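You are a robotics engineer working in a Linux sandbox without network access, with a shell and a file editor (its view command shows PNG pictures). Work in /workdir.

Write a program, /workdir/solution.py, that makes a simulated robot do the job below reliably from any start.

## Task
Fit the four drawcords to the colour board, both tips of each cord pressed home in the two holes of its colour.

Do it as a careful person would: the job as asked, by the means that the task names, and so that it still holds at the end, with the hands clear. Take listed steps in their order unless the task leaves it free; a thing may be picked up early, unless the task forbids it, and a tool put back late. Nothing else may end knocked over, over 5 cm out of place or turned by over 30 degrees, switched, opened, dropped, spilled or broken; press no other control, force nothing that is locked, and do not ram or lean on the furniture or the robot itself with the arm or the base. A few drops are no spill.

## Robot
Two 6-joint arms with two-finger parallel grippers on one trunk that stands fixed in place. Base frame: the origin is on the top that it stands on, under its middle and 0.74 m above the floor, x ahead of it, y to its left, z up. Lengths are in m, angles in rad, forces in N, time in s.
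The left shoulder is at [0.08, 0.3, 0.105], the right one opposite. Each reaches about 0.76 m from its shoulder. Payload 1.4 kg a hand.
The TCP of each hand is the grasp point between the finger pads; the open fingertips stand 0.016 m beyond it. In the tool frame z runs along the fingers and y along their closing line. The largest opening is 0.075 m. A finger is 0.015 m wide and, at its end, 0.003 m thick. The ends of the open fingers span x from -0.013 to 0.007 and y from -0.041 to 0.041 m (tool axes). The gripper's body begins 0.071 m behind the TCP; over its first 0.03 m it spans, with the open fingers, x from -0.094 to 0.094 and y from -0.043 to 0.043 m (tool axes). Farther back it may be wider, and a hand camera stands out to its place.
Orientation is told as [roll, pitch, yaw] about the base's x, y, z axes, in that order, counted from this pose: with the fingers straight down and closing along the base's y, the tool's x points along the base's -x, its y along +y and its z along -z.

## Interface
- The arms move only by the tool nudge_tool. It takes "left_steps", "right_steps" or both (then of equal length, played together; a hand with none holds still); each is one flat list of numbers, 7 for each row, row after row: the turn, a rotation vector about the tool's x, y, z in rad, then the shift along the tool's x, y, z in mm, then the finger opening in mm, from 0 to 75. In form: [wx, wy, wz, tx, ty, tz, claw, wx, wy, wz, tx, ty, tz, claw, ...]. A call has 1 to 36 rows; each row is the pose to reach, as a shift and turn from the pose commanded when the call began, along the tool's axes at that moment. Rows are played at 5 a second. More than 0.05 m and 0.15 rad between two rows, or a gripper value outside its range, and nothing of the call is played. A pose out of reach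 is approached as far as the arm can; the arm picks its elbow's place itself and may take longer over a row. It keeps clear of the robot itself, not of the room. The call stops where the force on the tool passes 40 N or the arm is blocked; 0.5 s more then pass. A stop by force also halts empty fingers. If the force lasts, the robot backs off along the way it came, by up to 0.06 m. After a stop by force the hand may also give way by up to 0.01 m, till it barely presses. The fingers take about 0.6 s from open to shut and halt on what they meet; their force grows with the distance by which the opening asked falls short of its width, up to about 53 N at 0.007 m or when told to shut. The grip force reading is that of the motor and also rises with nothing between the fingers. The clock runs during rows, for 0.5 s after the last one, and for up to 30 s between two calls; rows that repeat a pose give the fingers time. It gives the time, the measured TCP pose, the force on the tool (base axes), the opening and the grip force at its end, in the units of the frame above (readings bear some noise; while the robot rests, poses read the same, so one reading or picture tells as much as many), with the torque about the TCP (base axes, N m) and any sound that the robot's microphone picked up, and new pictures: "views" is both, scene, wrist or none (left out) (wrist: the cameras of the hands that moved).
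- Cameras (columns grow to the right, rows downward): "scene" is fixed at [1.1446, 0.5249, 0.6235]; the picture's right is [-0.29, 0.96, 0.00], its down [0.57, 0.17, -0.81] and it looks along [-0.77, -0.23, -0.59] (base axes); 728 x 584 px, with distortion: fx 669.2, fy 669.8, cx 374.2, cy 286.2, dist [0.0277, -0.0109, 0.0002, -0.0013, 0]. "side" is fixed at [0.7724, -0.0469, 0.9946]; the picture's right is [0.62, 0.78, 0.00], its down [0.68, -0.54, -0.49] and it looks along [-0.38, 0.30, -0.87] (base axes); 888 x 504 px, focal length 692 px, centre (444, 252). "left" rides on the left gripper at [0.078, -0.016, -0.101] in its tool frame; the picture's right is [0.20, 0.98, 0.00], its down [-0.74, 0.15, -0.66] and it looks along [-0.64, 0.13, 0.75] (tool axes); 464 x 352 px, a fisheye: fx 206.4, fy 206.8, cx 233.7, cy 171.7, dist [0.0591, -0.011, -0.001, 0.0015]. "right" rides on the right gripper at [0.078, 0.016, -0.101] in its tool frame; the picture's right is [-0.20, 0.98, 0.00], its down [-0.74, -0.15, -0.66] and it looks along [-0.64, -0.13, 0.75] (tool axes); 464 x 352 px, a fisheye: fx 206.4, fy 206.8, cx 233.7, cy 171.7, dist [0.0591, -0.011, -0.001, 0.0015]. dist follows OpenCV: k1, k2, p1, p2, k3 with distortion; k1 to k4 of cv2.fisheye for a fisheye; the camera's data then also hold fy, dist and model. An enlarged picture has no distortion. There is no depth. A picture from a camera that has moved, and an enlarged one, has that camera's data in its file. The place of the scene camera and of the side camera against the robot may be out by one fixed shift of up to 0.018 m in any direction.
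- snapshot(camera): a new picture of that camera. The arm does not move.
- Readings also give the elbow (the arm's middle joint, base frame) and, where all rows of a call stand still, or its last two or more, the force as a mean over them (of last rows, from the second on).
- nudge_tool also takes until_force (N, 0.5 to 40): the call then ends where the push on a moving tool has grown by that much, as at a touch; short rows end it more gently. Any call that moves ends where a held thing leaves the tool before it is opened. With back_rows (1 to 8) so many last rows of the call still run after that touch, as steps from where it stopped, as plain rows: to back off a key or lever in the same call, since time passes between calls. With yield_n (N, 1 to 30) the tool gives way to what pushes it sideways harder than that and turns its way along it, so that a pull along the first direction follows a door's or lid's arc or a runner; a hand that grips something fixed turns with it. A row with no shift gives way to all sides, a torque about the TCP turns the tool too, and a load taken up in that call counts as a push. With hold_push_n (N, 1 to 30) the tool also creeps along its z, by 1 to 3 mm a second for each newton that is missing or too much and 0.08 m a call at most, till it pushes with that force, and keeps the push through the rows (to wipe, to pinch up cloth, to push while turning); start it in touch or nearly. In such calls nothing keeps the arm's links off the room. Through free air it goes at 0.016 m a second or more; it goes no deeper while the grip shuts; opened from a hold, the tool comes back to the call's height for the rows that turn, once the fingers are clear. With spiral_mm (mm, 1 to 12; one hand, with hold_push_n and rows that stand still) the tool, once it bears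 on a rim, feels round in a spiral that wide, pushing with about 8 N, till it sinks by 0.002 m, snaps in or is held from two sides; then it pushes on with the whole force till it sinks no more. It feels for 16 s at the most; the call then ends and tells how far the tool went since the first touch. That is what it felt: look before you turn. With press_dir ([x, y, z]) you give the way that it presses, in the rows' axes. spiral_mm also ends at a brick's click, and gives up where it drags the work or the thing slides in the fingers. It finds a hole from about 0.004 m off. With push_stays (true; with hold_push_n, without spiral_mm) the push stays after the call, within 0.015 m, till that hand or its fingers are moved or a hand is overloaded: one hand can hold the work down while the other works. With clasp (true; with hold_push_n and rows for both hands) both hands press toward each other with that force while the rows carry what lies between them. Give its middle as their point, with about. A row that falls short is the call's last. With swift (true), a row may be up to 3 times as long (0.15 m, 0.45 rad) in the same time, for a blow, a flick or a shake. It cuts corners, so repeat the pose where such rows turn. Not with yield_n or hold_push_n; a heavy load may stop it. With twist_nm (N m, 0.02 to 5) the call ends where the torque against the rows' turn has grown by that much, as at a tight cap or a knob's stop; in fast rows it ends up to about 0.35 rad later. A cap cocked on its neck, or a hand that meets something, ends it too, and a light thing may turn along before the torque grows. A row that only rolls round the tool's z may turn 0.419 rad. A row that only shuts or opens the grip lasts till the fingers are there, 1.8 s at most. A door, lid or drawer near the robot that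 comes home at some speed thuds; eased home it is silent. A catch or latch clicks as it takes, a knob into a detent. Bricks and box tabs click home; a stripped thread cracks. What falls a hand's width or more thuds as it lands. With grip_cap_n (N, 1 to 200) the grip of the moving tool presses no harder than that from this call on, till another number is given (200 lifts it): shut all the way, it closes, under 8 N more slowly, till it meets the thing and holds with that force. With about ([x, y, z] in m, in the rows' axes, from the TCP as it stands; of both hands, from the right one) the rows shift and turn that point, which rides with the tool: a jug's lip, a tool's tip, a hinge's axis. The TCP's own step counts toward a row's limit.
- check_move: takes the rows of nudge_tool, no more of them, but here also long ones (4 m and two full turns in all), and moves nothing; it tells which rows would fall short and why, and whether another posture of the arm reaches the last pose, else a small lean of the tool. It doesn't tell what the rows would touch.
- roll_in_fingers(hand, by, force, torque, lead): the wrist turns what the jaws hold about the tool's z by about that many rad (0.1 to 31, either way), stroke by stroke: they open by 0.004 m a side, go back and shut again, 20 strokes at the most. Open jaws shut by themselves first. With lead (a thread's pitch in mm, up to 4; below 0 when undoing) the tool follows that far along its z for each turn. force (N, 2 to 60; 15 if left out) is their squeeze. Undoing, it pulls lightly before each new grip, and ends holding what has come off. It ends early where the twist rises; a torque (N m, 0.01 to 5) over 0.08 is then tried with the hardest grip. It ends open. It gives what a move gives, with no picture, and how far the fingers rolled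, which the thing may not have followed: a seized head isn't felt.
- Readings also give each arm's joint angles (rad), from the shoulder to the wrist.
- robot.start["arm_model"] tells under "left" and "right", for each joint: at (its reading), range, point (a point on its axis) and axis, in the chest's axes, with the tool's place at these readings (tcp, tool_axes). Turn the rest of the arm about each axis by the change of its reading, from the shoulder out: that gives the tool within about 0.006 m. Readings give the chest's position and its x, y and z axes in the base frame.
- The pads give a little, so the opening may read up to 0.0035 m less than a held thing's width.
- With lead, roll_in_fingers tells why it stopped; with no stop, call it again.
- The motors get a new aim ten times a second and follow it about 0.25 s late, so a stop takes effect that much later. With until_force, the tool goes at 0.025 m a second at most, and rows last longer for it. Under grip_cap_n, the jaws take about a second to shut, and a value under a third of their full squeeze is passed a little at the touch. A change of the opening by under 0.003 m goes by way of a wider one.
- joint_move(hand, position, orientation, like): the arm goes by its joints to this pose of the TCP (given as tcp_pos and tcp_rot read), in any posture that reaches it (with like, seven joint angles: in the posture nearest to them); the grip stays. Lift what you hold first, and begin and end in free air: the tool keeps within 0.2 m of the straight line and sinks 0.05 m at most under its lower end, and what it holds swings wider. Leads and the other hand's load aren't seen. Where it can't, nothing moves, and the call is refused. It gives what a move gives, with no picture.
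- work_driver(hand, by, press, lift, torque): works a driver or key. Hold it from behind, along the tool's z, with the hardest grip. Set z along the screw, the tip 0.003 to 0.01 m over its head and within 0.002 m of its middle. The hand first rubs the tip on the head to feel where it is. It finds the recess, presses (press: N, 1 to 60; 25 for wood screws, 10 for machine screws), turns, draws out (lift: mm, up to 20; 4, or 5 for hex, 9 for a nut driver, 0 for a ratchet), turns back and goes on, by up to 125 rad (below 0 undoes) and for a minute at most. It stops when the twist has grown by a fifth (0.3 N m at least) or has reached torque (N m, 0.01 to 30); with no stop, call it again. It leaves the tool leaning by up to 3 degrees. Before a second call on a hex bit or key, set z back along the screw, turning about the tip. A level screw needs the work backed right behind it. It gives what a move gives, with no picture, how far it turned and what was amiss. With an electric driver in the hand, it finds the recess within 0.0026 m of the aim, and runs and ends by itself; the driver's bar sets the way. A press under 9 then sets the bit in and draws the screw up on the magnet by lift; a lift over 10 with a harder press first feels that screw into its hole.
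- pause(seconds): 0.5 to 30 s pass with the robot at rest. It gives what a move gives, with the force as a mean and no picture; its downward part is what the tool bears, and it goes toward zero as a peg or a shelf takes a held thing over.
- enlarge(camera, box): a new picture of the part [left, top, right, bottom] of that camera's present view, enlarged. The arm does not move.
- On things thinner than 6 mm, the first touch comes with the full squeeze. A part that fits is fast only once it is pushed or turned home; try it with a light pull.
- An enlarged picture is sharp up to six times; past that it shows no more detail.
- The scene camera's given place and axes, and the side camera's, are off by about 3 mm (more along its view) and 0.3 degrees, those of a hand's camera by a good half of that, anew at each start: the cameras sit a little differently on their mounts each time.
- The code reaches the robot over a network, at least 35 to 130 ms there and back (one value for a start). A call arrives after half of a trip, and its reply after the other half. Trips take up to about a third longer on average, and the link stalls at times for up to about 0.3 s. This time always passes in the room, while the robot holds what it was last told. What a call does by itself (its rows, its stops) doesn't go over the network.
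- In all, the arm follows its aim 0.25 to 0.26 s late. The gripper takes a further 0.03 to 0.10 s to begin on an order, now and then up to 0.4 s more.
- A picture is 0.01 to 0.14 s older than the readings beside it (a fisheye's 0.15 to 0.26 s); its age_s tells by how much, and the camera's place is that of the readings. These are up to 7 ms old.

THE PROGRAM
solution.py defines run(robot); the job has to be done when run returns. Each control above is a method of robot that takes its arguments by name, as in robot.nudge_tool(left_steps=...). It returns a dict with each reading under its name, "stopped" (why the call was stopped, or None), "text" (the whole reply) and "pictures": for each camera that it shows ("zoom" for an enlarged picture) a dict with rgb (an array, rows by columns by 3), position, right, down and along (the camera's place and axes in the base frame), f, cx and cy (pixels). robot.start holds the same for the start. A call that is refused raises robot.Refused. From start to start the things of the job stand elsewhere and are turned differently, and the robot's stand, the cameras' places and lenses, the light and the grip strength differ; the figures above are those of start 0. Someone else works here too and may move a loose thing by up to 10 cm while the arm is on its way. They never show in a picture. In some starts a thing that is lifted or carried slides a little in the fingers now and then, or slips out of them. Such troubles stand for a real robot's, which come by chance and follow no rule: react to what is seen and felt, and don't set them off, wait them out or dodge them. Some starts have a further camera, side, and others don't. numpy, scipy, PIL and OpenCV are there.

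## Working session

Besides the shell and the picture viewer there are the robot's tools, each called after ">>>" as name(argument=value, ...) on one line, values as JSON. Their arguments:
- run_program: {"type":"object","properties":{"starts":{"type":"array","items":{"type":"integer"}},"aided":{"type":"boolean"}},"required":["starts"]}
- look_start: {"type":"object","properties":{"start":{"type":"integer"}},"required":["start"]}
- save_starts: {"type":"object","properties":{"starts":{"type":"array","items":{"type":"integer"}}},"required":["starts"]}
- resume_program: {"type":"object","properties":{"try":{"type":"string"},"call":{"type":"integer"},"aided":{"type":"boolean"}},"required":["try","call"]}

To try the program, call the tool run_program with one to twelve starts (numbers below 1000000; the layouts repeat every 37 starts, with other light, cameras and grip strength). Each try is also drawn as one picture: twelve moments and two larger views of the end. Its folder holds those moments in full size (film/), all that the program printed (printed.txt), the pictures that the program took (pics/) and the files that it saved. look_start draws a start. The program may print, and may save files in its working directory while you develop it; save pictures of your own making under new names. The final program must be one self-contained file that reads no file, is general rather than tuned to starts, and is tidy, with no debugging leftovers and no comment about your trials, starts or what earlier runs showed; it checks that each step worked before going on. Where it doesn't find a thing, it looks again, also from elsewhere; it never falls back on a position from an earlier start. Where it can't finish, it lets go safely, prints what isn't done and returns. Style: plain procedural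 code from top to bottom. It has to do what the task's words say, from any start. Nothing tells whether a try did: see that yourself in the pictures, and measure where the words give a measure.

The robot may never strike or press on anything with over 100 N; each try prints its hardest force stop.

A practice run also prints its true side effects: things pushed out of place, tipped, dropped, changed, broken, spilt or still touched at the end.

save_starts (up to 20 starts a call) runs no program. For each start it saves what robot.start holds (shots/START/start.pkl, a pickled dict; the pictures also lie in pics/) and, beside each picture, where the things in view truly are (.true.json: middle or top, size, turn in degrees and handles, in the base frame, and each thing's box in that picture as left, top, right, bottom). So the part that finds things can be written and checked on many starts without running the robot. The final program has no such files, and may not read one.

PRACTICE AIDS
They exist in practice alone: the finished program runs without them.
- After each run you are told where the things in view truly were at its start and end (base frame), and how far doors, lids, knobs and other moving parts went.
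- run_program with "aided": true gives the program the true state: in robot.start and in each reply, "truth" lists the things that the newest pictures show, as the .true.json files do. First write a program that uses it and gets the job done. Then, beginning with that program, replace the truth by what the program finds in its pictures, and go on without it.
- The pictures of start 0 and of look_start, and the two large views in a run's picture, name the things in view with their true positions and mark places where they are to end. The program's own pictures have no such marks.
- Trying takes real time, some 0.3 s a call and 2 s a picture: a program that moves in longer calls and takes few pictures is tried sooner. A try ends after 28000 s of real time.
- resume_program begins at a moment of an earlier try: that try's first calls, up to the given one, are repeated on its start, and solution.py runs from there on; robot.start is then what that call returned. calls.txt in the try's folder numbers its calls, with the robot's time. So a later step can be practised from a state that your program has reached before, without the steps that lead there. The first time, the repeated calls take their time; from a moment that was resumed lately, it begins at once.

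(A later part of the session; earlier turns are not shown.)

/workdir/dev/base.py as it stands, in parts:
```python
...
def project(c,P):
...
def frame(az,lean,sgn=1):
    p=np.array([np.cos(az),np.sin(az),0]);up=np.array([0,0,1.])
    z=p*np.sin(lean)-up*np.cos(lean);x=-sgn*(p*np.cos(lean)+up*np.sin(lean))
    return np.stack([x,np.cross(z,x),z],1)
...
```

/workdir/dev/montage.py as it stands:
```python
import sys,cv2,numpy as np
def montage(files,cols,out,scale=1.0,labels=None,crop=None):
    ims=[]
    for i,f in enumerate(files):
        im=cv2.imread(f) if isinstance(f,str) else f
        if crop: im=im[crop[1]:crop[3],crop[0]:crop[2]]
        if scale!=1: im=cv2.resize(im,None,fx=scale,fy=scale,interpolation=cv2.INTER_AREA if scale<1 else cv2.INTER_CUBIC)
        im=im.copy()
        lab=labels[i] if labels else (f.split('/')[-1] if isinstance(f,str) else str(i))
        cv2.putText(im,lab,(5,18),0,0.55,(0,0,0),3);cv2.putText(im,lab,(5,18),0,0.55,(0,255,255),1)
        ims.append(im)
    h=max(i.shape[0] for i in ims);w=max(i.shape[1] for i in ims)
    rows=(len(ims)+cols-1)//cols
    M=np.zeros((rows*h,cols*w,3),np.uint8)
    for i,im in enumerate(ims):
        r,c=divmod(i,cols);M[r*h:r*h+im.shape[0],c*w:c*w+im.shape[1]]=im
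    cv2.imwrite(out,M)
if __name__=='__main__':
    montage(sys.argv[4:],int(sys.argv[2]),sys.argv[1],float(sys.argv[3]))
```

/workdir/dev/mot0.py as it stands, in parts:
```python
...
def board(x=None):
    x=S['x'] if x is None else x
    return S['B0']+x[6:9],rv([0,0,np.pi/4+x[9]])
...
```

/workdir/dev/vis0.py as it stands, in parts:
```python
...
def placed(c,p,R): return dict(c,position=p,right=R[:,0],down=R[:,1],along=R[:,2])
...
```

View /workdir/viz/m1.png

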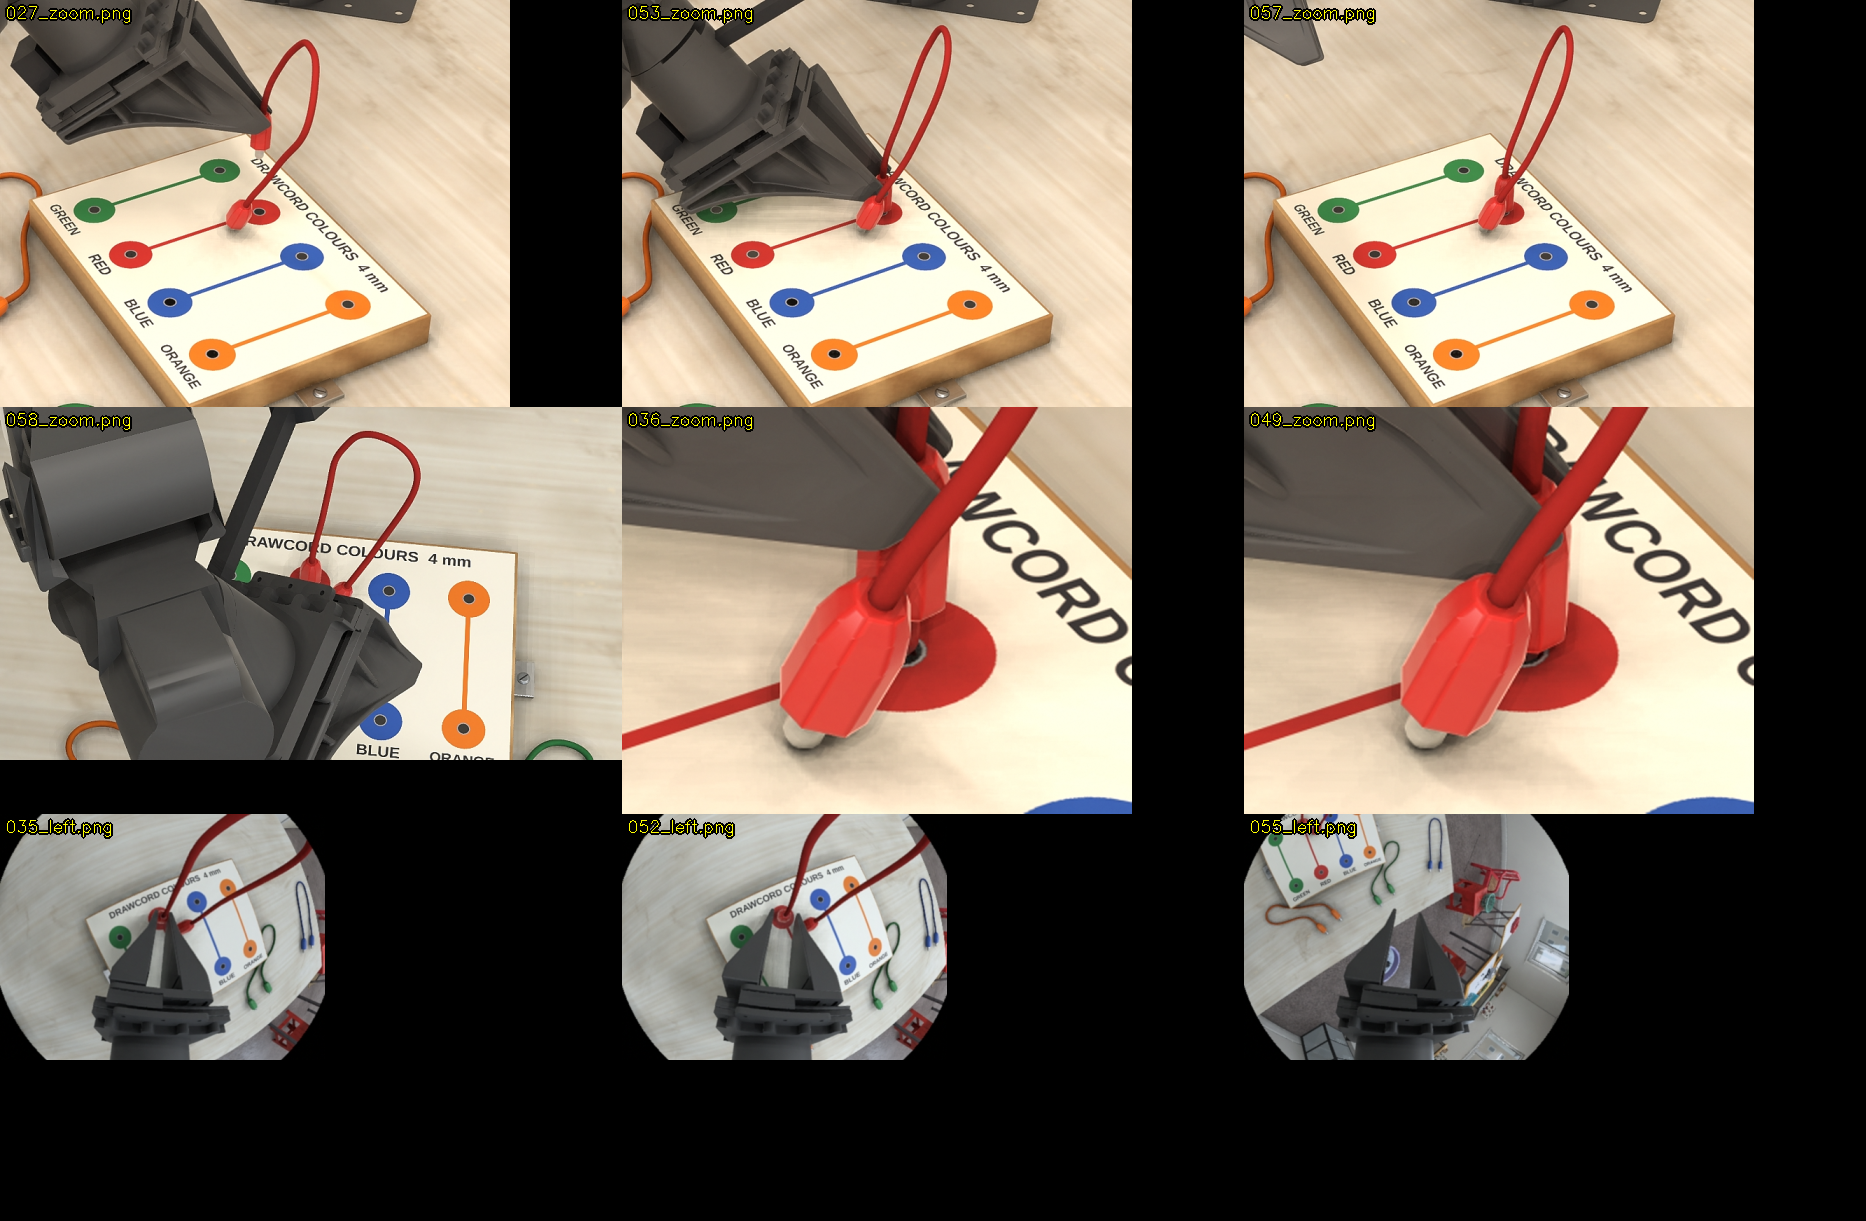

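```bash
cd /workdir; cat > dev/e5.py <<'E'
def info(robot,r,n):
    s=robot.snapshot(camera='scene');T=[(t['centre'],t['tilt'],t['foot_top_z']) for t in s['truth'] if t['name']=='red cord tip']
    print(n,r['time_s'],r['left_tcp_pos'],r['left_force'],r['left_opening'],[l for l in r['text'].split('\n') if not l.startswith(('left_','right_','chest','time','left joints'))],T)
    c=s['pictures']['scene'];P=np.array([.387,.355,.04]);u=project(c,P)[0];h=22
    robot.enlarge(camera='scene',box=[int(u[0]-h),int(u[1]-h*.8),int(u[0]+h),int(u[1]+h*.8)])
def run(robot):
    d=[-.643,0,.766]
    info(robot,robot.start,'start')
    for F in(4,8,12,16,22):
        r=robot.nudge_tool(left_steps=[0,0,0,0,0,0,0]*8,hold_push_n=F,press_dir=d);info(robot,r,F)
    for s in(5,10,10,10):
        r=robot.nudge_tool(left_steps=[0,0,0,.643*s,0,-.766*s,0]*3);info(robot,r,-s)
E
cat dev/base.py dev/e5.py > solution.py
```

```text
(no output)
```

>>> resume_program(try="010_start0", call=41, aided=true)

```text
start 0: the program ran to its end; ended at 72 s after 29 calls; force stops 0; side effects: red drawcord front is still touched; picture: runs/011_start0/film.png
truly, at the start (base frame, m): green drawcord middle [0.575, 0.359, 0.003]; green cord tip middle [0.593, 0.276, 0.006], turned 60.0 degrees; green cord tip middle [0.614, 0.313, 0.006], turned 60.0 degrees; red drawcord middle [0.31, 0.123, 0.003]; red cord tip middle [0.349, 0.049, 0.006], turned 43.0 degrees; red cord tip middle [0.38, 0.077, 0.006], turned 43.0 degrees; blue drawcord middle [0.674, 0.5, 0.003]; blue cord tip middle [0.695, 0.419, 0.006], turned 29.0 degrees; blue cord tip middle [0.732, 0.44, 0.006], turned 29.0 degrees; orange drawcord middle [0.426, 0.201, 0.003]; orange cord tip middle [0.49, 0.183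, 0.006], turned 60.0 degrees; orange cord tip middle [0.511, 0.219, 0.006], turned 60.0 degrees; mailer right front ear middle [0.107, -0.21, 0.002], turned to -0.0 degrees (shut 90.0, open 0.0); label middle [0.168, 0.023, 0.075], turned 45.0 degrees; label feeder middle [0.141, 0.05, 0.038], turned 45.0 degrees; mailer right inner wall middle [0.098, -0.1, 0.002], turned to 0.0 degrees (shut 90.0, open 0.0)
truly, at the end (base frame, m): green drawcord middle [0.575, 0.359, 0.003]; green cord tip middle [0.593, 0.276, 0.006], turned 60.0 degrees; green cord tip middle [0.614, 0.313, 0.006], turned 60.0 degrees; red drawcord middle [0.4, 0.378, 0.109]; red cord tip middle [0.388, 0.355, 0.029], turned 9.0 degrees; red cord tip middle [0.413, 0.354, 0.037], turned 14.0 degrees; blue drawcord middle [0.674, 0.5, 0.003]; blue cord tip middle [0.695, 0.419, 0.006], turned 29.0 degrees; blue cord tip middle [0.732, 0.44, 0.006], turned 29.0 degrees; orange drawcord middle [0.426, 0.201, 0.003]; orange cord tip middle [0.49, 0.183, 0.006], turned 60.0 degrees; orange cord tip middle [0.511, 0.219, 0.006], turned 60.0 degrees; mailer right front ear middle [0.107, -0.21, 0.002], turned to -0.0 degrees (shut 90.0, open 0.0); stock carton middle [0.272, 0.675, 0.06], turned 41.0 degrees; mailer right inner wall middle [0.098, -0.1, 0.002], turned to 0.0 degrees (shut 90.0, open 0.0); label feeder middle [0.141, 0.05, 0.038], turned 45.0 degrees
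truly, parts that move: mailer right front ear turns from 90 (shut) to 0 (open) degrees: -0 at the start, -0 to -0 on the way, -0 at the end; mailer right inner wall turns from 90 (shut) to 0 (open) degrees: 0 at the start, 0 to 0 on the way, 0 at the end; mailer right wall top turns from 90 (shut) to 0 (open) degrees: 0 at the start, 0 to 0 on the way, 0 at the end; mailer front wall turns from 90 (shut) to 0 (open) degrees: 0 at the start, 0 to 0 on the way, 0 at the end
start 54.8 [0.3993, 0.3475, 0.0591] [0.5, -4.3, 10.0] 0.0107 [] [([0.387, 0.355, 0.033], 0, [0.016, 0.049]), ([0.413, 0.353, 0.037], 23, [0.019, 0.055])]
4 57.1 [0.3991, 0.3476, 0.0594] [-1.2, -2.7, 8.2] 0.0107 [] [([0.387, 0.355, 0.033], 0, [0.016, 0.049]), ([0.413, 0.353, 0.037], 23, [0.019, 0.055])]
8 59.5 [0.3993, 0.3476, 0.0592] [1.4, -4.4, 9.5] 0.0107 [] [([0.387, 0.355, 0.033], 0, [0.016, 0.049]), ([0.413, 0.353, 0.037], 23, [0.019, 0.055])]
12 61.9 [0.3991, 0.3471, 0.0551] [1.2, -5.2, 11.1] 0.0107 ['heard: snap'] [([0.387, 0.355, 0.029], 1, [0.012, 0.045]), ([0.412, 0.353, 0.037], 24, [0.019, 0.055])]
16 64.2 [0.3988, 0.3465, 0.0544] [0.2, -6.8, 15.1] 0.0107 [] [([0.387, 0.355, 0.029], 1, [0.012, 0.045]), ([0.412, 0.353, 0.037], 23, [0.019, 0.055])]
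22 66.6 [0.3988, 0.3459, 0.0535] [-0.4, -7.7, 23.7] 0.0107 [] [([0.388, 0.355, 0.029], 0, [0.013, 0.045]), ([0.413, 0.353, 0.037], 23, [0.019, 0.055])]
-5 68.0 [0.3988, 0.3459, 0.0535] [0.6, -8.0, 19.9] 0.0107 [] [([0.388, 0.355, 0.029], 0, [0.013, 0.045]), ([0.413, 0.353, 0.037], 23, [0.019, 0.055])]
-10 69.3 [0.399, 0.3459, 0.0536] [-2.3, -6.5, 14.3] 0.0107 [] [([0.387, 0.355, 0.029], 0, [0.013, 0.045]), ([0.413, 0.353, 0.037], 23, [0.019, 0.055])]
-10 70.7 [0.3991, 0.3462, 0.0537] [-4.2, -6.4, 10.3] 0.0107 [] [([0.388, 0.355, 0.029], 0, [0.013, 0.045]), ([0.413, 0.353, 0.037], 24, [0.019, 0.055])]
-10 72.0 [0.3989, 0.347, 0.0548] [-3.5, -4.5, 7.3] 0.0107 [] [([0.388, 0.355, 0.029], 1, [0.012, 0.045]), ([0.413, 0.354, 0.037], 26, [0.019, 0.055])]
```

```bash
cd /workdir; python -c "
import pickle,numpy as np
np.set_printoptions(precision=4,suppress=True,linewidth=160)
for s in (0,1,7):
    st=pickle.load(open(f'shots/{s}/start.pkl','rb'))
    m=st['arm_model']['left']
    for k in m: print(k,np.array(m[k]).round(4).tolist())
    print(st['chest position'],st['chest axes'])
print([k for k in st]); print({k:v for k,v in st['pictures']['left'].items() if k!='rgb'})
"; P=runs/010_start0/pics; Q=runs/011_start0/pics; ls $Q; python dev/montage.py viz/m1.png 3 0.9 $P/038_zoom.png $P/022_zoom.png $P/024_zoom.png $P/037_zoom.png $P/026_left.png $(ls $Q/*zoom.png | tail -1)
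```

```text
at [0.0094, 0.4388, 0.0, 1.3004, 1.4155, 1.5579, 0.0108]
range [[-2.5831, 3.0194], [-1.5359, 2.0595], [0.0, 0.0], [0.0349, 3.0543], [-1.5359, 1.5359], [0.0349, 3.1067], [-2.0595, 2.0595]]
point [[0.06, 0.3, -0.0409], [0.08, 0.2998, 0.0], [0.08, 0.2998, 0.0], [0.1921, 0.2987, 0.239], [0.4437, 0.2964, 0.2571], [0.4822, 0.296, 0.1826], [0.4423, 0.2959, 0.1478]]
axis [[0.0, 0.0, -1.0], [0.0094, 1.0, 0.0], [0.0, 0.0, 0.0], [0.0094, 1.0, 0.0], [0.0094, 1.0, 0.0], [0.9999, -0.0094, -0.0131], [0.0132, 0.0128, 0.9998]]
051_scene.json
051_scene.png
052_zoom.json
052_zoom.png
054_scene.json
054_scene.png
055_zoom.json
055_zoom.png
057_scene.json
057_scene.png
058_zoom.json
058_zoom.png
060_scene.json
060_scene.png
061_zoom.json
061_zoom.png
063_scene.json
063_scene.png
064_zoom.json
064_zoom.png
066_scene.json
066_scene.png
067_zoom.json
067_zoom.png
069_scene.json
069_scene.png
070_zoom.json
070_zoom.png
072_scene.json
072_scene.png
073_zoom.json
073_zoom.png
075_scene.json
075_scene.png
076_zoom.json
076_zoom.png
078_scene.json
078_scene.png
079_zoom.json
079_zoom.pngTraceback (most recent call last):
  File "<string>", line 7, in <module>
    for k in m: print(k,np.array(m[k]).round(4).tolist())
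                        ~~~~~~~~~~~~~~~~~~~~^^^
numpy._core._exceptions._UFuncOutputCastingError: Cannot cast ufunc 'multiply' output from dtype('float64') to dtype('bool') with casting rule 'same_kind'
```

View /workdir/viz/m1.png

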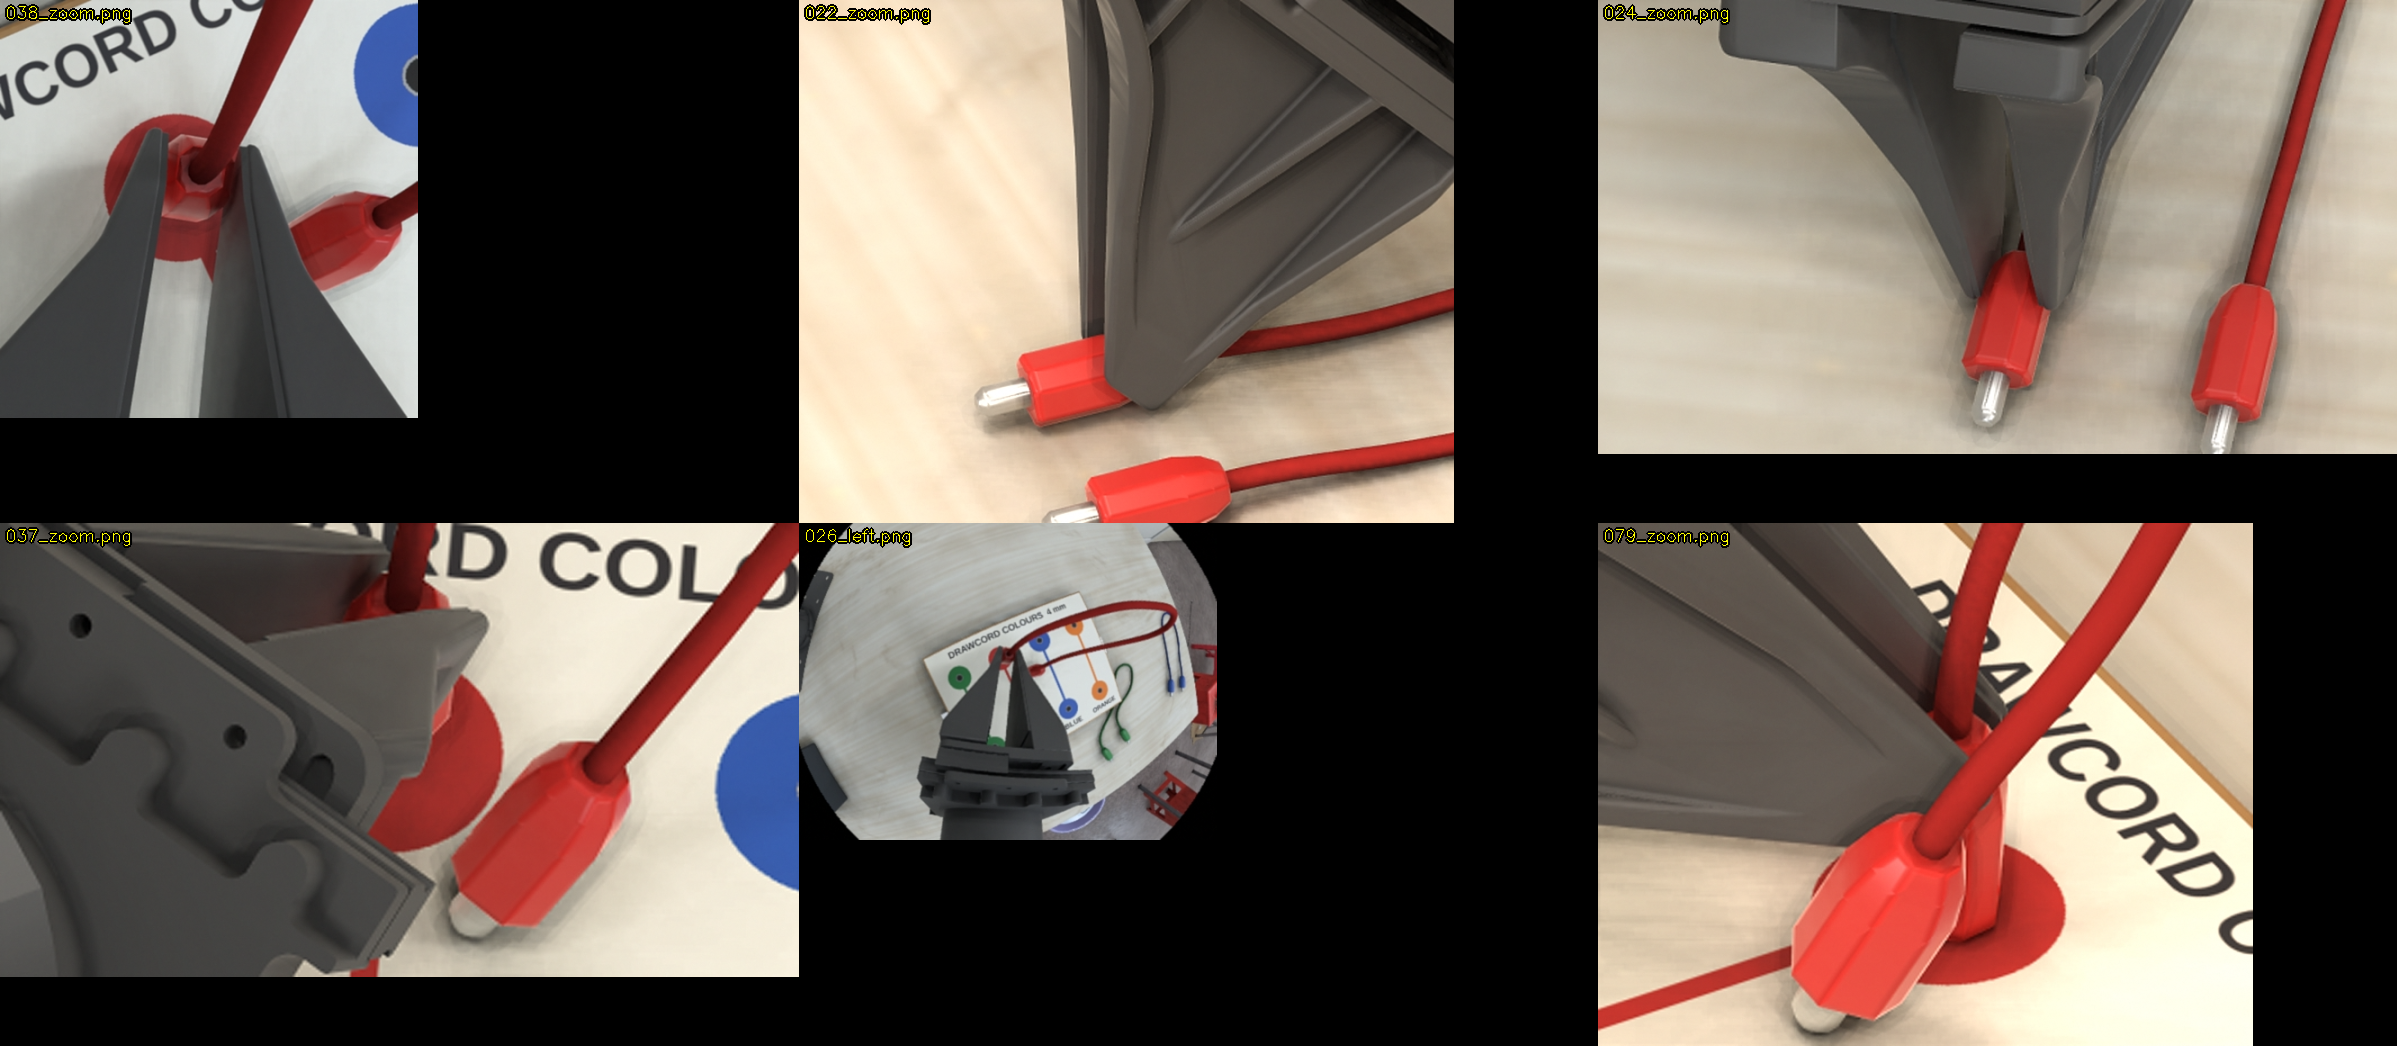

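```bash
mkdir -p /workdir/src; cd /workdir; cat > src/p1_head.py <<'E'
"""Fit four drawcords to the colour board with the left arm.

Places are given in the board's frame: origin on the table under the board's middle, x along the
row of colours, z up. Lengths are in m, angles in rad unless a name says otherwise.
"""
from types import SimpleNamespace

import cv2
import numpy as np
from scipy.ndimage import map_coordinates, maximum_filter
from scipy.optimize import least_squares
from scipy.spatial.transform import Rotation

UP = np.array([0., 0., 1.])
DEG = np.pi / 180

# The board: holes 2k and 2k + 1 belong to colour k.
COLOURS = ['green', 'red', 'blue', 'orange']
BOARD_HALF = np.array([.104, .079])
BOARD_TOP = .022
HOLES = np.array([[x, y, BOARD_TOP] for x in (-.075, -.025, .025, .075) for y in (-.045, .045)])
RING = .013

# A cord's tip, measured from its middle along its axis toward the pin.
PIN_END = .016
SHOULDER = .007
PROFILE = np.array([[SHOULDER, .0057], [-.008, .0058], [-.016, .0036]])

# The arm: how far each joint trails its command (rad), and its stiffness (N m/rad).
JOINTS = [0, 1, 3, 4, 5, 6]
LAG = np.array([.0045, .012, .010, .012, .009, .010])
STIFFNESS = np.array([80., 80., 80., 10., 10., 10.])

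S = SimpleNamespace()


# ---------------------------------------------------------------- geometry

def unit(v):
    return v / np.maximum(np.linalg.norm(v, axis=-1, keepdims=True), 1e-12)


def apply(R, v):
    return (R @ np.asarray(v)[..., None])[..., 0]


def rotation(vector):
    return Rotation.from_rotvec(vector).as_matrix()


def rotvec(R):
    return Rotation.from_matrix(R).as_rotvec()


def turn(axis, angle):
    K = np.cross(np.eye(3), axis)
    angle = np.asarray(angle)[..., None, None]
    return np.eye(3) + np.sin(angle) * K + (1 - np.cos(angle)) * (K @ K)


def heading(azimuth):
    return np.stack([np.cos(azimuth), np.sin(azimuth), np.zeros_like(azimuth)], -1)


def leaning(azimuth, lean):
    """Tool axes with the fingers leaning toward an azimuth: camera below if lean > 0, else on top."""
    return turn(UP, azimuth + np.pi * (np.asarray(lean) < 0)) @ turn([0, 1, 0], -np.asarray(lean)) @ np.diag([-1., 1, -1])


def combinations(*values):
    return [g.ravel() for g in np.meshgrid(*values, indexing='ij')]


E
cat > src/p2_arm.py <<'E'
# ---------------------------------------------------------------- the arm's model

def chain(q):
    """TCP, tool axes, joint axes and joint places in the base frame."""
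    R, shift, axes, points = np.eye(3), np.zeros(3), [], []
    for i in range(6):
        axes.append(R @ S.axis[i])
        points.append(R @ S.point[i] + shift)
        Q = turn(S.axis[i], q[..., i] - S.at[i])
        shift = shift + apply(R, S.point[i] - Q @ S.point[i])
        R = R @ Q
    return R @ S.tcp + shift, R @ S.tool, axes, points


def jacobian(q, place):
    _, _, axes, points = chain(q)
    return np.vstack([np.cross(axes, place - np.array(points)).T, np.array(axes).T])


def load_arm(start):
    """Take the arm's model, restated at the posture where its axes lie along the base's."""
    model = start['arm_model']['left']
    chest = np.array(start['chest position'])
    S.at, S.range = np.array(model['at'])[JOINTS], np.array(model['range'])[JOINTS]
    S.axis, S.point = unit(np.array(model['axis'])[JOINTS]), np.array(model['point'])[JOINTS] + chest
    S.tcp = np.array(model['tcp']) + chest
    S.tool = Rotation.from_matrix(np.array(model['tool_axes']).T).as_matrix()
    square = np.array([0, S.at[1], S.at[2], S.at[3] + np.arcsin(S.axis[4, 2]), np.pi / 2, 0])
    S.tcp, S.tool, S.axis, S.point = map(np.array, chain(square))
    S.at = square
    S.q = np.array(start['left_joint angles'])[JOINTS]
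    S.command, S.slack, S.reply = S.q.copy(), 0., start
    picture = start['pictures']['left']
    tool = Rotation.from_euler('xyz', start['left_tcp_rot']).as_matrix() @ np.diag([-1., 1, -1])
    S.mount = (picture['position'] - np.array(start['left_tcp_pos'])) @ tool, tool.T @ camera_axes(picture)


def errors(x=None):
    """The calibration, by name."""
    x = S.calibration if x is None else x
    return SimpleNamespace(offset=x[:6], origin=S.board[:3] + x[6:9], axes=rotation(x[9:12]) @ turn(UP, S.board[3]),
                           camera_shift=x[12:15], camera_turn=x[15:18], backlash=x[18] * np.eye(6)[0])


def tool_pose(q, slack=0., x=None):
    """The true TCP and tool axes at these motor angles."""
    e = errors(x)
    p, R, _, _ = chain(q + e.offset + np.asarray(slack)[..., None] * e.backlash)
    return (p - e.origin) @ e.axes, e.axes.T @ R


def camera_pose(q, slack=0., x=None):
    e = errors(x)
    p, R = tool_pose(q, slack, x)
    return p + R @ (S.mount[0] + e.camera_shift), R @ rotation(e.camera_turn) @ S.mount[1]


def hand():
    return tool_pose(S.q, S.slack)


def motor_angles(p, R):
    """Motor angles for true tool poses; a place out of reach leaves the elbow past its range."""
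    e = errors()
    M = e.axes @ R @ S.tool.T
    wrist = np.array([S.point[5, 0], S.point[0, 1], S.point[4, 2]])
    W = p @ e.axes.T + e.origin + M @ (wrist - S.tcp) - S.point[0]
    swing = np.arctan2(W[..., 1], W[..., 0])
    M = turn(UP, -swing) @ M
    pitch = np.arctan2(M[..., 0, 2], M[..., 2, 2])
    yaw = -np.arcsin(np.clip(M[..., 1, 2], -1, 1))
    roll = np.arctan2(M[..., 1, 0], M[..., 1, 1])
    foot, upper, fore, last = np.diff([*S.point[:4], wrist], axis=0) @ [1, 0, 1j]
    goal = np.hypot(W[..., 0], W[..., 1]) + 1j * W[..., 2] - foot - last * np.exp(-1j * pitch)
    cosine = (abs(goal) ** 2 - abs(upper) ** 2 - abs(fore) ** 2) / (2 * abs(upper * fore))
    elbow = np.angle(fore / upper) + np.arccos(np.clip(cosine, -1, 1))
    shoulder = np.angle((upper + fore * np.exp(-1j * elbow)) / goal)
    q = np.stack([-swing, shoulder, elbow - np.maximum(cosine - 1, 0), pitch - shoulder - elbow, yaw, roll], -1)
    return q + S.at - e.offset


def spare(q):
    """The least angle that any joint has left before the end of its useful range."""
    inset = np.array([0, 0, .35, 0, .2, 0])
    return np.minimum(q - S.range[:, 0] - inset, S.range[:, 1] - inset - q).min(-1)


def outward(place):
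    """The azimuth in which a place lies from the arm's foot."""
    e = errors()
    d = place - (S.point[0] - e.origin) @ e.axes
    return np.arctan2(d[..., 1], d[..., 0])


E
cat > src/p3_cam.py <<'E'
# ---------------------------------------------------------------- cameras

def camera_axes(picture):
    return Rotation.from_matrix(np.stack([picture['right'], picture['down'], picture['along']], 1)).as_matrix()


def project(view, P):
    """Pixels (column, row) of places."""
    X = (P - view['position']) @ view['axes']
    if view.get('model') == 'fisheye':
        r = np.maximum(np.hypot(X[..., 0], X[..., 1]), 1e-9)
        t = np.arctan2(r, X[..., 2])
        scale = t * np.polyval([*view['dist'][::-1], 1], t * t) / r
        x, y = X[..., 0] * scale, X[..., 1] * scale
    else:
        depth = np.maximum(X[..., 2], 1e-3)
        x, y = np.clip(X[..., 0] / depth, -1.5, 1.5), np.clip(X[..., 1] / depth, -1.5, 1.5)
        if 'dist' in view:
            k1, k2, p1, p2, k3 = view['dist']
            r2 = x * x + y * y
            g = np.polyval([k3, k2, k1, 1], r2)
            x, y = x * g + 2 * p1 * x * y + p2 * (r2 + 2 * x * x), y * g + p1 * (r2 + 2 * y * y) + 2 * p2 * x * y
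    return np.stack([view['cx'] + view['f'] * x, view['cy'] + view.get('fy', view['f']) * y], -1)


def rays(view, pixels):
    xy = (pixels - [view['cx'], view['cy']]) / [view['f'], view.get('fy', view['f'])]
    if view.get('model') == 'fisheye':
        t = bent = np.linalg.norm(xy, axis=1)
        for _ in range(12):
            t = bent / np.polyval([*view['dist'][::-1], 1], t * t)
        return np.c_[unit(xy) * np.sin(t)[:, None], np.cos(t)] @ view['axes'].T
    if 'dist' in view:
        xy = cv2.undistortPoints(xy[:, None], np.eye(3), np.array(view['dist'], float))[:, 0]
    return unit(np.c_[xy, np.ones(len(xy))]) @ view['axes'].T


def sample(image, pixels, order=1):
    return map_coordinates(image, [pixels[..., 1], pixels[..., 0]], order=order)


def make_view(picture, position, axes, balance=None):
    """A picture with its camera's true pose, and each pixel labelled 1 to 4 by colour or marked as pale."""
    rgb = picture['rgb'].astype(np.float32)
    if balance is None:
        high, low = rgb.max(2), rgb.min(2)
        pale = (high > 90) & (high < 250) & (high - low < .35 * high)
        white = np.median(rgb[pale], 0) if pale.sum() > 200 else np.full(3, 150.)
        balance = (np.array([1.04, 1, .93]) / white).astype(np.float32)
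    h, s, v = cv2.split(cv2.cvtColor(rgb * balance, cv2.COLOR_RGB2HSV))
    label = np.zeros(h.shape, np.uint8)
    label[(h > 85) & (h < 170) & (s > .25) & (v > .12)] = 1
    label[((h > 335) | (h < 11)) & (s > .45) & (v > .17)] = 2
    label[(h > 195) & (h < 255) & (s > .3) & (v > .14)] = 3
    label[(h >= 11) & (h < 42) & (s > .58) & (v > .28)] = 4
    pale = (label == 0) & (s < .4) & (v > .55)
    return dict(picture, position=position, axes=axes, balance=balance, label=label, pale=pale)


def enlarged(view, place, radius):
    """An enlarged view of what lies within a radius of a place, or None if it is out of the picture."""
    rows, columns = view['label'].shape
    u = project(view, place)
    half = np.clip(view['f'] * radius / np.linalg.norm(place - view['position']), columns / 12, rows / 2 - 1)
    if not (0 < u[0] < columns and 0 < u[1] < rows):
        return None
    u = np.clip(u, half, [columns - half, rows - half])
    box = [int(u[0] - half), int(u[1] - half), int(u[0] + half), int(u[1] + half)]
    zoom = S.robot.enlarge(camera=view['camera'], box=box)['pictures']['zoom']
    axes = view['axes'] @ camera_axes(view).T @ camera_axes(zoom)
    return make_view(dict(zoom, camera=view['camera']), view['position'], axes, view['balance'])


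E
cat > src/p4_board.py <<'E'
# ---------------------------------------------------------------- the board and the calibration

def ring_scores(view, places, step):
    """For each colour, how like a ring of the board the surroundings of each place on a grid are."""
    label = sample(view['label'], project(view, places), 0)
    n = int(.02 / step)
    r = np.hypot(*np.mgrid[-n:n + 1, -n:n + 1]) * step
    inner, outer = r < RING - .001, (r > RING + .002) & (r < .0205)
    kernel = (inner / inner.sum() - outer / outer.sum()).astype(np.float32)
    return [cv2.filter2D((label == k + 1).astype(np.float32), -1, kernel) for k in range(4)]


def search_board(picture):
    """The board's place and turn in the base frame by one picture's own camera data, and a score up to 8."""
    step = .004
    X, Y = np.meshgrid(np.arange(0, .9, step), np.arange(-.3, .9, step), indexing='ij')
    view = make_view(picture, picture['position'], camera_axes(picture))
    scores = ring_scores(view, np.stack([X, Y, X * 0 + BOARD_TOP], -1), step)
    scores = [cv2.GaussianBlur(maximum_filter(s, 3), (3, 3), 0) for s in scores]
    best = 0, None
    for yaw in np.arange(0, 360, 3) * DEG:
        shifts = np.rint(HOLES @ turn(UP, yaw).T / step).astype(int)
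        total = sum(np.roll(scores[k // 2], -shifts[k, :2], (0, 1)) for k in range(8))
        i = total.argmax()
        if total.flat[i] > best[0]:
            best = total.flat[i], np.array([X.flat[i], Y.flat[i], 0, yaw])
    return best


def ring_edges(view, reach):
    """Pixels where a ring's rim meets the white of the board, and the hole of each."""
    radii = RING + np.linspace(-reach, reach, 25)
    spokes = heading(np.arange(40) * np.pi / 20)[:, None] * radii[:, None]
    u = project(view, HOLES[:, None, None] + spokes)
    label, pale = sample(view['label'], u, 0), sample(view['pale'], u, 0)
    white = sample(view['rgb'].min(2).astype(np.float32), u)
    pixels, holes = [], []
    for k, j in zip(*np.nonzero(pale[..., -1])):
        inside = np.nonzero(label[k, j] == k // 2 + 1)[0]
        if len(inside) < 3 or inside[-1] > 20:
            continue
        w = white[k, j]
        low, high = np.median(w[inside]), w[inside[-1]:].max()
        i = inside[0] + np.argmax(w[inside[0]:] > (low + high) / 2)
        if high > 1.6 * low and w[-1] > .8 * high and i > 0 and w[i] > w[i - 1]:
            share = ((low + high) / 2 - w[i - 1]) / (w[i] - w[i - 1])
            pixels.append(u[k, j, i - 1] * (1 - share) + u[k, j, i] * share)
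            holes.append(k)
    return np.array(pixels), np.array(holes, int)


def fit_to_board(view, shift, angle):
    """The camera's pose that puts the rings where the view shows them, or None.

    shift and angle tell how far the view's own pose may be out.
    """
    def moved(x):
        return dict(view, position=view['position'] + x[:3], axes=rotation(x[3:6]) @ view['axes'])

    def misses(x, directions, holes):
        position, directions = view['position'] + x[:3], directions @ rotation(x[3:6]).T
        distance = (BOARD_TOP - position[2]) / directions[:, 2]
        return position + directions * distance[:, None] - HOLES[holes], distance

    def prior(x):
        return np.r_[x[:3] / shift, x[3:6] / angle, x[6] / .5]

    def rim_misses(x):
        miss, distance = misses(x, directions, holes)
        return np.r_[((np.linalg.norm(miss, axis=1) - RING) * view['f'] / distance - x[6]) / .3, prior(x)]

    x = np.zeros(7)
    if shift > .005:
        X, Y = np.meshgrid(*[np.arange(-.14, .14, .002)] * 2)
        places = np.stack([X, Y, X * 0 + BOARD_TOP], -1)
        scores = ring_scores(view, places, .002)
        near = [scores[k // 2] * (np.linalg.norm(places - HOLES[k], axis=2) < .04) for k in range(8)]
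        holes = [k for k in range(8) if near[k].max() > .5]
        if len(holes) < 3:
            return None
        directions = unit(places.reshape(-1, 3)[[near[k].argmax() for k in holes]] - view['position'])
        x = least_squares(lambda x: np.r_[misses(x, directions, holes)[0].ravel() / .0015, prior(x)],
                          x, loss='soft_l1', x_scale=.01).x
    for reach in (.006, .004):
        pixels, holes = ring_edges(moved(x), reach)
        if len(holes) < 30:
            return None
        directions = rays(view, pixels)
        fit = least_squares(rim_misses, x, loss='cauchy', x_scale=.01)
        x = fit.x
    good = abs(rim_misses(x)[:-7]) < 2.5
    if (np.bincount(holes[good], minlength=8) > 10).sum() < 3 or good.mean() < .6:
        return None
    return dict(moved(x), covariance=np.linalg.inv(fit.jac.T @ fit.jac)[:6, :6])


def calibrate():
    """Fit the joints' offsets, the board's pose and the camera's mount to all sights of the board."""
    spread = np.r_[.01, .02, .02, [.06] * 3, [.03] * 3, .003, .003, .05, [.002] * 3, [.004] * 3, .004]
    q, slack, positions, axes, weights = map(np.array, zip(*S.sights))

    def misfit(x):
        p, R = camera_pose(q, slack, x)
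        miss = np.c_[p - positions, rotvec(R @ axes.transpose(0, 2, 1))]
        return np.r_[apply(weights, miss).ravel(), x / spread]

    S.calibration = least_squares(misfit, S.calibration, x_scale=.01, loss='soft_l1', f_scale=2).x


def hand_view(learn=True):
    """A view from the hand's camera. Where it shows the board, it also refines the calibration."""
    picture = dict(S.robot.snapshot(camera='left')['pictures']['left'], camera='left')
    view = make_view(picture, *camera_pose(S.q, S.slack))
    fitted = fit_to_board(view, *((.02, .1) if len(S.sights) < 4 else (.004, .02)))
    if fitted is None:
        return view
    if learn:
        covariance = .3 * fitted['covariance'] + np.diag([.0004] * 3 + [.002] * 3) ** 2
        weight = np.linalg.cholesky(np.linalg.inv(covariance)).T
        S.sights.append((S.q, S.slack, fitted['position'], fitted['axes'], weight))
        calibrate()
    return fitted


def fixed_views():
    """Views from the fixed cameras; each is placed by the board as soon as it shows enough of it."""
    views = []
    for camera in ('scene', 'side'):
        if camera not in S.robot.start['pictures']:
            continue
        picture = dict(S.robot.snapshot(camera=camera)['pictures'][camera], camera=camera)
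        if camera not in S.placed:
            axes = turn(UP, S.board[3])
            view = make_view(picture, (picture['position'] - S.board[:3]) @ axes, axes.T @ camera_axes(picture))
            view = fit_to_board(view, .03, .03)
            zoom = view and enlarged(view, UP * BOARD_TOP, .11)
            fitted = zoom and fit_to_board(zoom, .005, .005)
            if not fitted or np.trace(fitted['covariance'][3:, 3:]) > .003 ** 2:
                continue
            S.placed[camera] = fitted['position'], fitted['axes'] @ zoom['axes'].T @ view['axes']
        views.append(make_view(picture, *S.placed[camera]))
    return views


E
cat > dev/t1.py <<'E'
import pickle,glob,time
exec(''.join(open(f).read() for f in sorted(glob.glob('/workdir/src/p[1-4]*.py'))))
np.set_printoptions(precision=4,suppress=True,linewidth=180)
import os
for s in sorted(map(int,os.listdir('/workdir/shots'))):
    st=pickle.load(open(f'/workdir/shots/{s}/start.pkl','rb'))
    load_arm(st);t=time.time()
    res={c:search_board(p) for c,p in st['pictures'].items() if c!='right'}
    print(s,{c:(round(float(r[0]),1),None if r[1] is None else np.round(r[1]*[1,1,1,1/DEG],3).tolist()) for c,r in res.items()},round(time.time()-t,2))
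S.board=res['scene'][1];S.calibration=np.random.randn(19)*.02
q=S.range[:,0]+np.random.rand(1000,6)*np.diff(S.range)[:,0];q[:,0]*=.3;q=q[spare(q)>.1]
p,R=tool_pose(q);q2=motor_angles(p,R);e=abs(q2-q).max(1);print(len(q),np.percentile(e,[50,70,90]))
print(chain(S.q)[0],st['left_tcp_pos'],S.at,S.point,S.axis,S.tcp,S.tool,S.mount)
print(leaning(.3,.5),leaning(.3,-.5))
import sys;sys.path.insert(0,'/workdir/dev');import base;print(base.frame(.3,.5,1),base.frame(.3,.5,-1))
E
python dev/t1.py
```

```text
0 {'scene': (7.7, [0.432, 0.34, 0.0, 45.0]), 'left': (6.0, [0.428, 0.336, 0.0, 39.0]), 'side': (5.8, [0.432, 0.344, 0.0, 45.0])} 0.23
1 {'scene': (7.1, [0.42, 0.348, 0.0, 45.0]), 'left': (6.3, [0.436, 0.336, 0.0, 42.0]), 'side': (4.5, [0.44, 0.344, 0.0, 48.0])} 0.22
2 {'scene': (7.6, [0.424, 0.352, 0.0, 45.0]), 'left': (1.2, [0.8, 0.272, 0.0, 66.0]), 'side': (6.5, [0.436, 0.344, 0.0, 45.0])} 0.2
3 {'scene': (7.6, [0.432, 0.336, 0.0, 45.0]), 'left': (6.5, [0.436, 0.34, 0.0, 48.0]), 'side': (5.8, [0.436, 0.344, 0.0, 45.0])} 0.21
5 {'scene': (7.7, [0.428, 0.344, 0.0, 45.0]), 'left': (6.6, [0.44, 0.34, 0.0, 48.0]), 'side': (4.5, [0.436, 0.336, 0.0, 45.0])} 0.21
6 {'scene': (7.0, [0.424, 0.336, 0.0, 45.0]), 'left': (5.3, [0.428, 0.336, 0.0, 45.0]), 'side': (3.3, [0.436, 0.34, 0.0, 45.0])} 0.21
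7 {'scene': (7.6, [0.436, 0.344, 0.0, 45.0]), 'left': (1.3, [0.696, 0.296, 0.0, 69.0]), 'side': (7.4, [0.436, 0.344, 0.0, 45.0])} 0.2
8 {'scene': (7.7, [0.428, 0.332, 0.0, 45.0]), 'left': (1.3, [0.704, 0.26, 0.0, 66.0]), 'side': (7.5, [0.44, 0.34, 0.0, 45.0])} 0.22
9 {'scene': (7.6, [0.436, 0.344, 0.0, 45.0]), 'left': (6.7, [0.436, 0.34, 0.0, 45.0]), 'side': (4.6, [0.436, 0.34, 0.0, 45.0])} 0.21
10 {'scene': (7.6, [0.42, 0.344, 0.0, 45.0]), 'left': (6.8, [0.436, 0.344, 0.0, 48.0]), 'side': (3.5, [0.428, 0.344, 0.0, 45.0])} 0.22
11 {'scene': (7.3, [0.432, 0.332, 0.0, 45.0]), 'left': (1.3, [0.756, 0.284, 0.0, 66.0]), 'side': (7.0, [0.436, 0.344, 0.0, 45.0])} 0.21
12 {'scene': (7.6, [0.432, 0.324, 0.0, 45.0]), 'left': (1.3, [0.692, 0.288, 0.0, 66.0]), 'side': (7.4, [0.432, 0.34, 0.0, 45.0])} 0.22
14 {'scene': (7.5, [0.436, 0.344, 0.0, 45.0]), 'left': (1.5, [0.444, 0.336, 0.0, 45.0]), 'side': (7.6, [0.436, 0.34, 0.0, 45.0])} 0.2
15 {'scene': (7.5, [0.432, 0.348, 0.0, 45.0]), 'left': (1.2, [0.788, 0.292, 0.0, 69.0]), 'side': (7.2, [0.436, 0.344, 0.0, 45.0])} 0.21
16 {'scene': (7.6, [0.432, 0.344, 0.0, 45.0]), 'left': (5.8, [0.432, 0.336, 0.0, 48.0]), 'side': (6.1, [0.44, 0.344, 0.0, 45.0])} 0.21
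17 {'scene': (7.5, [0.416, 0.36, 0.0, 45.0]), 'left': (6.7, [0.44, 0.344, 0.0, 45.0]), 'side': (6.0, [0.436, 0.344, 0.0, 45.0])} 0.22
18 {'scene': (7.7, [0.436, 0.348, 0.0, 45.0]), 'left': (6.9, [0.44, 0.344, 0.0, 48.0]), 'side': (3.6, [0.436, 0.344, 0.0, 45.0])} 0.2
19 {'scene': (7.3, [0.42, 0.34, 0.0, 45.0]), 'left': (1.4, [0.764, 0.292, 0.0, 66.0]), 'side': (6.7, [0.436, 0.344, 0.0, 45.0])} 0.21
20 {'scene': (7.6, [0.428, 0.344, 0.0, 45.0]), 'left': (6.5, [0.432, 0.34, 0.0, 45.0]), 'side': (2.6, [0.436, 0.344, 0.0, 45.0])} 0.21
21 {'scene': (7.7, [0.42, 0.336, 0.0, 45.0]), 'left': (1.3, [0.688, 0.272, 0.0, 66.0]), 'side': (6.9, [0.44, 0.34, 0.0, 45.0])} 0.2
22 {'scene': (7.5, [0.428, 0.336, 0.0, 45.0]), 'left': (1.0, [0.348, 0.712, 0.0, 132.0]), 'side': (6.8, [0.444, 0.336, 0.0, 45.0])} 0.2
23 {'scene': (7.6, [0.416, 0.348, 0.0, 45.0]), 'left': (1.3, [0.6, 0.54, 0.0, 240.0]), 'side': (7.6, [0.436, 0.34, 0.0, 45.0])} 0.22
24 {'scene': (5.7, [0.432, 0.34, 0.0, 45.0]), 'left': (6.3, [0.432, 0.344, 0.0, 48.0]), 'side': (4.0, [0.432, 0.34, 0.0, 48.0])} 0.21
25 {'scene': (7.7, [0.42, 0.34, 0.0, 45.0]), 'left': (6.8, [0.436, 0.34, 0.0, 42.0]), 'side': (5.9, [0.44, 0.336, 0.0, 45.0])} 0.22
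26 {'scene': (7.6, [0.42, 0.348, 0.0, 45.0]), 'left': (5.7, [0.424, 0.34, 0.0, 45.0]), 'side': (3.5, [0.436, 0.348, 0.0, 45.0])} 0.21
27 {'scene': (7.4, [0.432, 0.352, 0.0, 45.0]), 'left': (1.3, [0.768, 0.252, 0.0, 66.0]), 'side': (6.3, [0.444, 0.34, 0.0, 45.0])} 0.22
28 {'scene': (7.8, [0.436, 0.34, 0.0, 45.0]), 'left': (6.4, [0.436, 0.336, 0.0, 45.0]), 'side': (4.3, [0.432, 0.34, 0.0, 45.0])} 0.21
29 {'scene': (7.5, [0.42, 0.344, 0.0, 45.0]), 'left': (7.1, [0.436, 0.34, 0.0, 48.0]), 'side': (5.4, [0.44, 0.336, 0.0, 45.0])} 0.22
30 {'scene': (7.3, [0.424, 0.336, 0.0, 45.0]), 'left': (1.2, [0.556, 0.568, 0.0, 180.0]), 'side': (7.2, [0.44, 0.34, 0.0, 45.0])} 0.21
31 {'scene': (7.5, [0.436, 0.332, 0.0, 45.0]), 'left': (1.3, [0.364, 0.204, 0.0, 306.0]), 'side': (7.4, [0.44, 0.348, 0.0, 45.0])} 0.23
32 {'scene': (7.4, [0.428, 0.336, 0.0, 45.0]), 'left': (1.5, [0.452, 0.348, 0.0, 48.0]), 'side': (7.6, [0.432, 0.336, 0.0, 45.0])} 0.21
33 {'scene': (7.1, [0.432, 0.34, 0.0, 45.0]), 'left': (1.6, [0.424, 0.344, 0.0, 45.0]), 'side': (6.4, [0.444, 0.336, 0.0, 45.0])} 0.21
34 {'scene': (7.4, [0.436, 0.348, 0.0, 45.0]), 'left': (6.8, [0.432, 0.34, 0.0, 42.0]), 'side': (4.3, [0.444, 0.336, 0.0, 45.0])} 0.21
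35 {'scene': (7.6, [0.428, 0.348, 0.0, 45.0]), 'left': (6.3, [0.436, 0.344, 0.0, 39.0]), 'side': (4.0, [0.432, 0.348, 0.0, 45.0])} 0.21
36 {'scene': (7.6, [0.432, 0.344, 0.0, 45.0]), 'left': (6.5, [0.436, 0.344, 0.0, 48.0]), 'side': (5.1, [0.436, 0.344, 0.0, 45.0])} 0.21
41 {'scene': (7.6, [0.436, 0.352, 0.0, 45.0]), 'left': (1.2, [0.72, 0.268, 0.0, 66.0]), 'side': (6.9, [0.432, 0.34, 0.0, 45.0])} 0.21
50 {'scene': (7.3, [0.428, 0.344, 0.0, 45.0]), 'left': (1.4, [0.396, 0.192, 0.0, 198.0]), 'side': (5.3, [0.436, 0.34, 0.0, 45.0])} 0.2
476 [0.0001 0.0004 3.1422]
[0.1582 0.5396 0.12  ] [0.1584, 0.5394, 0.1199] [0.     0.0131 1.8336 1.2948 1.5708 0.    ] [[0.06   0.3001 0.0641]
 [0.08   0.3    0.105 ]
 [0.0834 0.3001 0.369 ]
 [0.3355 0.3001 0.36  ]
 [0.375  0.3001 0.2859]
 [0.3355 0.3001 0.2507]] [[ 0.      0.     -1.    ]
 [-0.0001  1.      0.    ]
 [-0.0001  1.      0.    ]
 [-0.0001  1.      0.    ]
 [ 1.      0.0001  0.    ]
 [ 0.0001  0.      1.    ]] [0.2915 0.3001 0.1197] [[-1.      0.     -0.0001]
 [ 0.      1.      0.    ]
 [ 0.0001  0.     -1.    ]] (array([ 0.0775, -0.0168, -0.1008]), array([[ 0.202 , -0.7389, -0.6428],
       [ 0.9794,  0.1533,  0.1316],
       [ 0.0013, -0.6562,  0.7546]]))
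[[-0.8384 -0.2955  0.458 ]
 [-0.2593  0.9553  0.1417]
 [-0.4794  0.     -0.8776]] [[ 0.8384  0.2955  0.458 ]
 [ 0.2593 -0.9553  0.1417]
 [ 0.4794  0.     -0.8776]]
[[-0.8384 -0.2955  0.458 ]
 [-0.2593  0.9553  0.1417]
 [-0.4794  0.     -0.8776]] [[ 0.8384  0.2955  0.458 ]
 [ 0.2593 -0.9553  0.1417]
 [ 0.4794  0.     -0.8776]]
```

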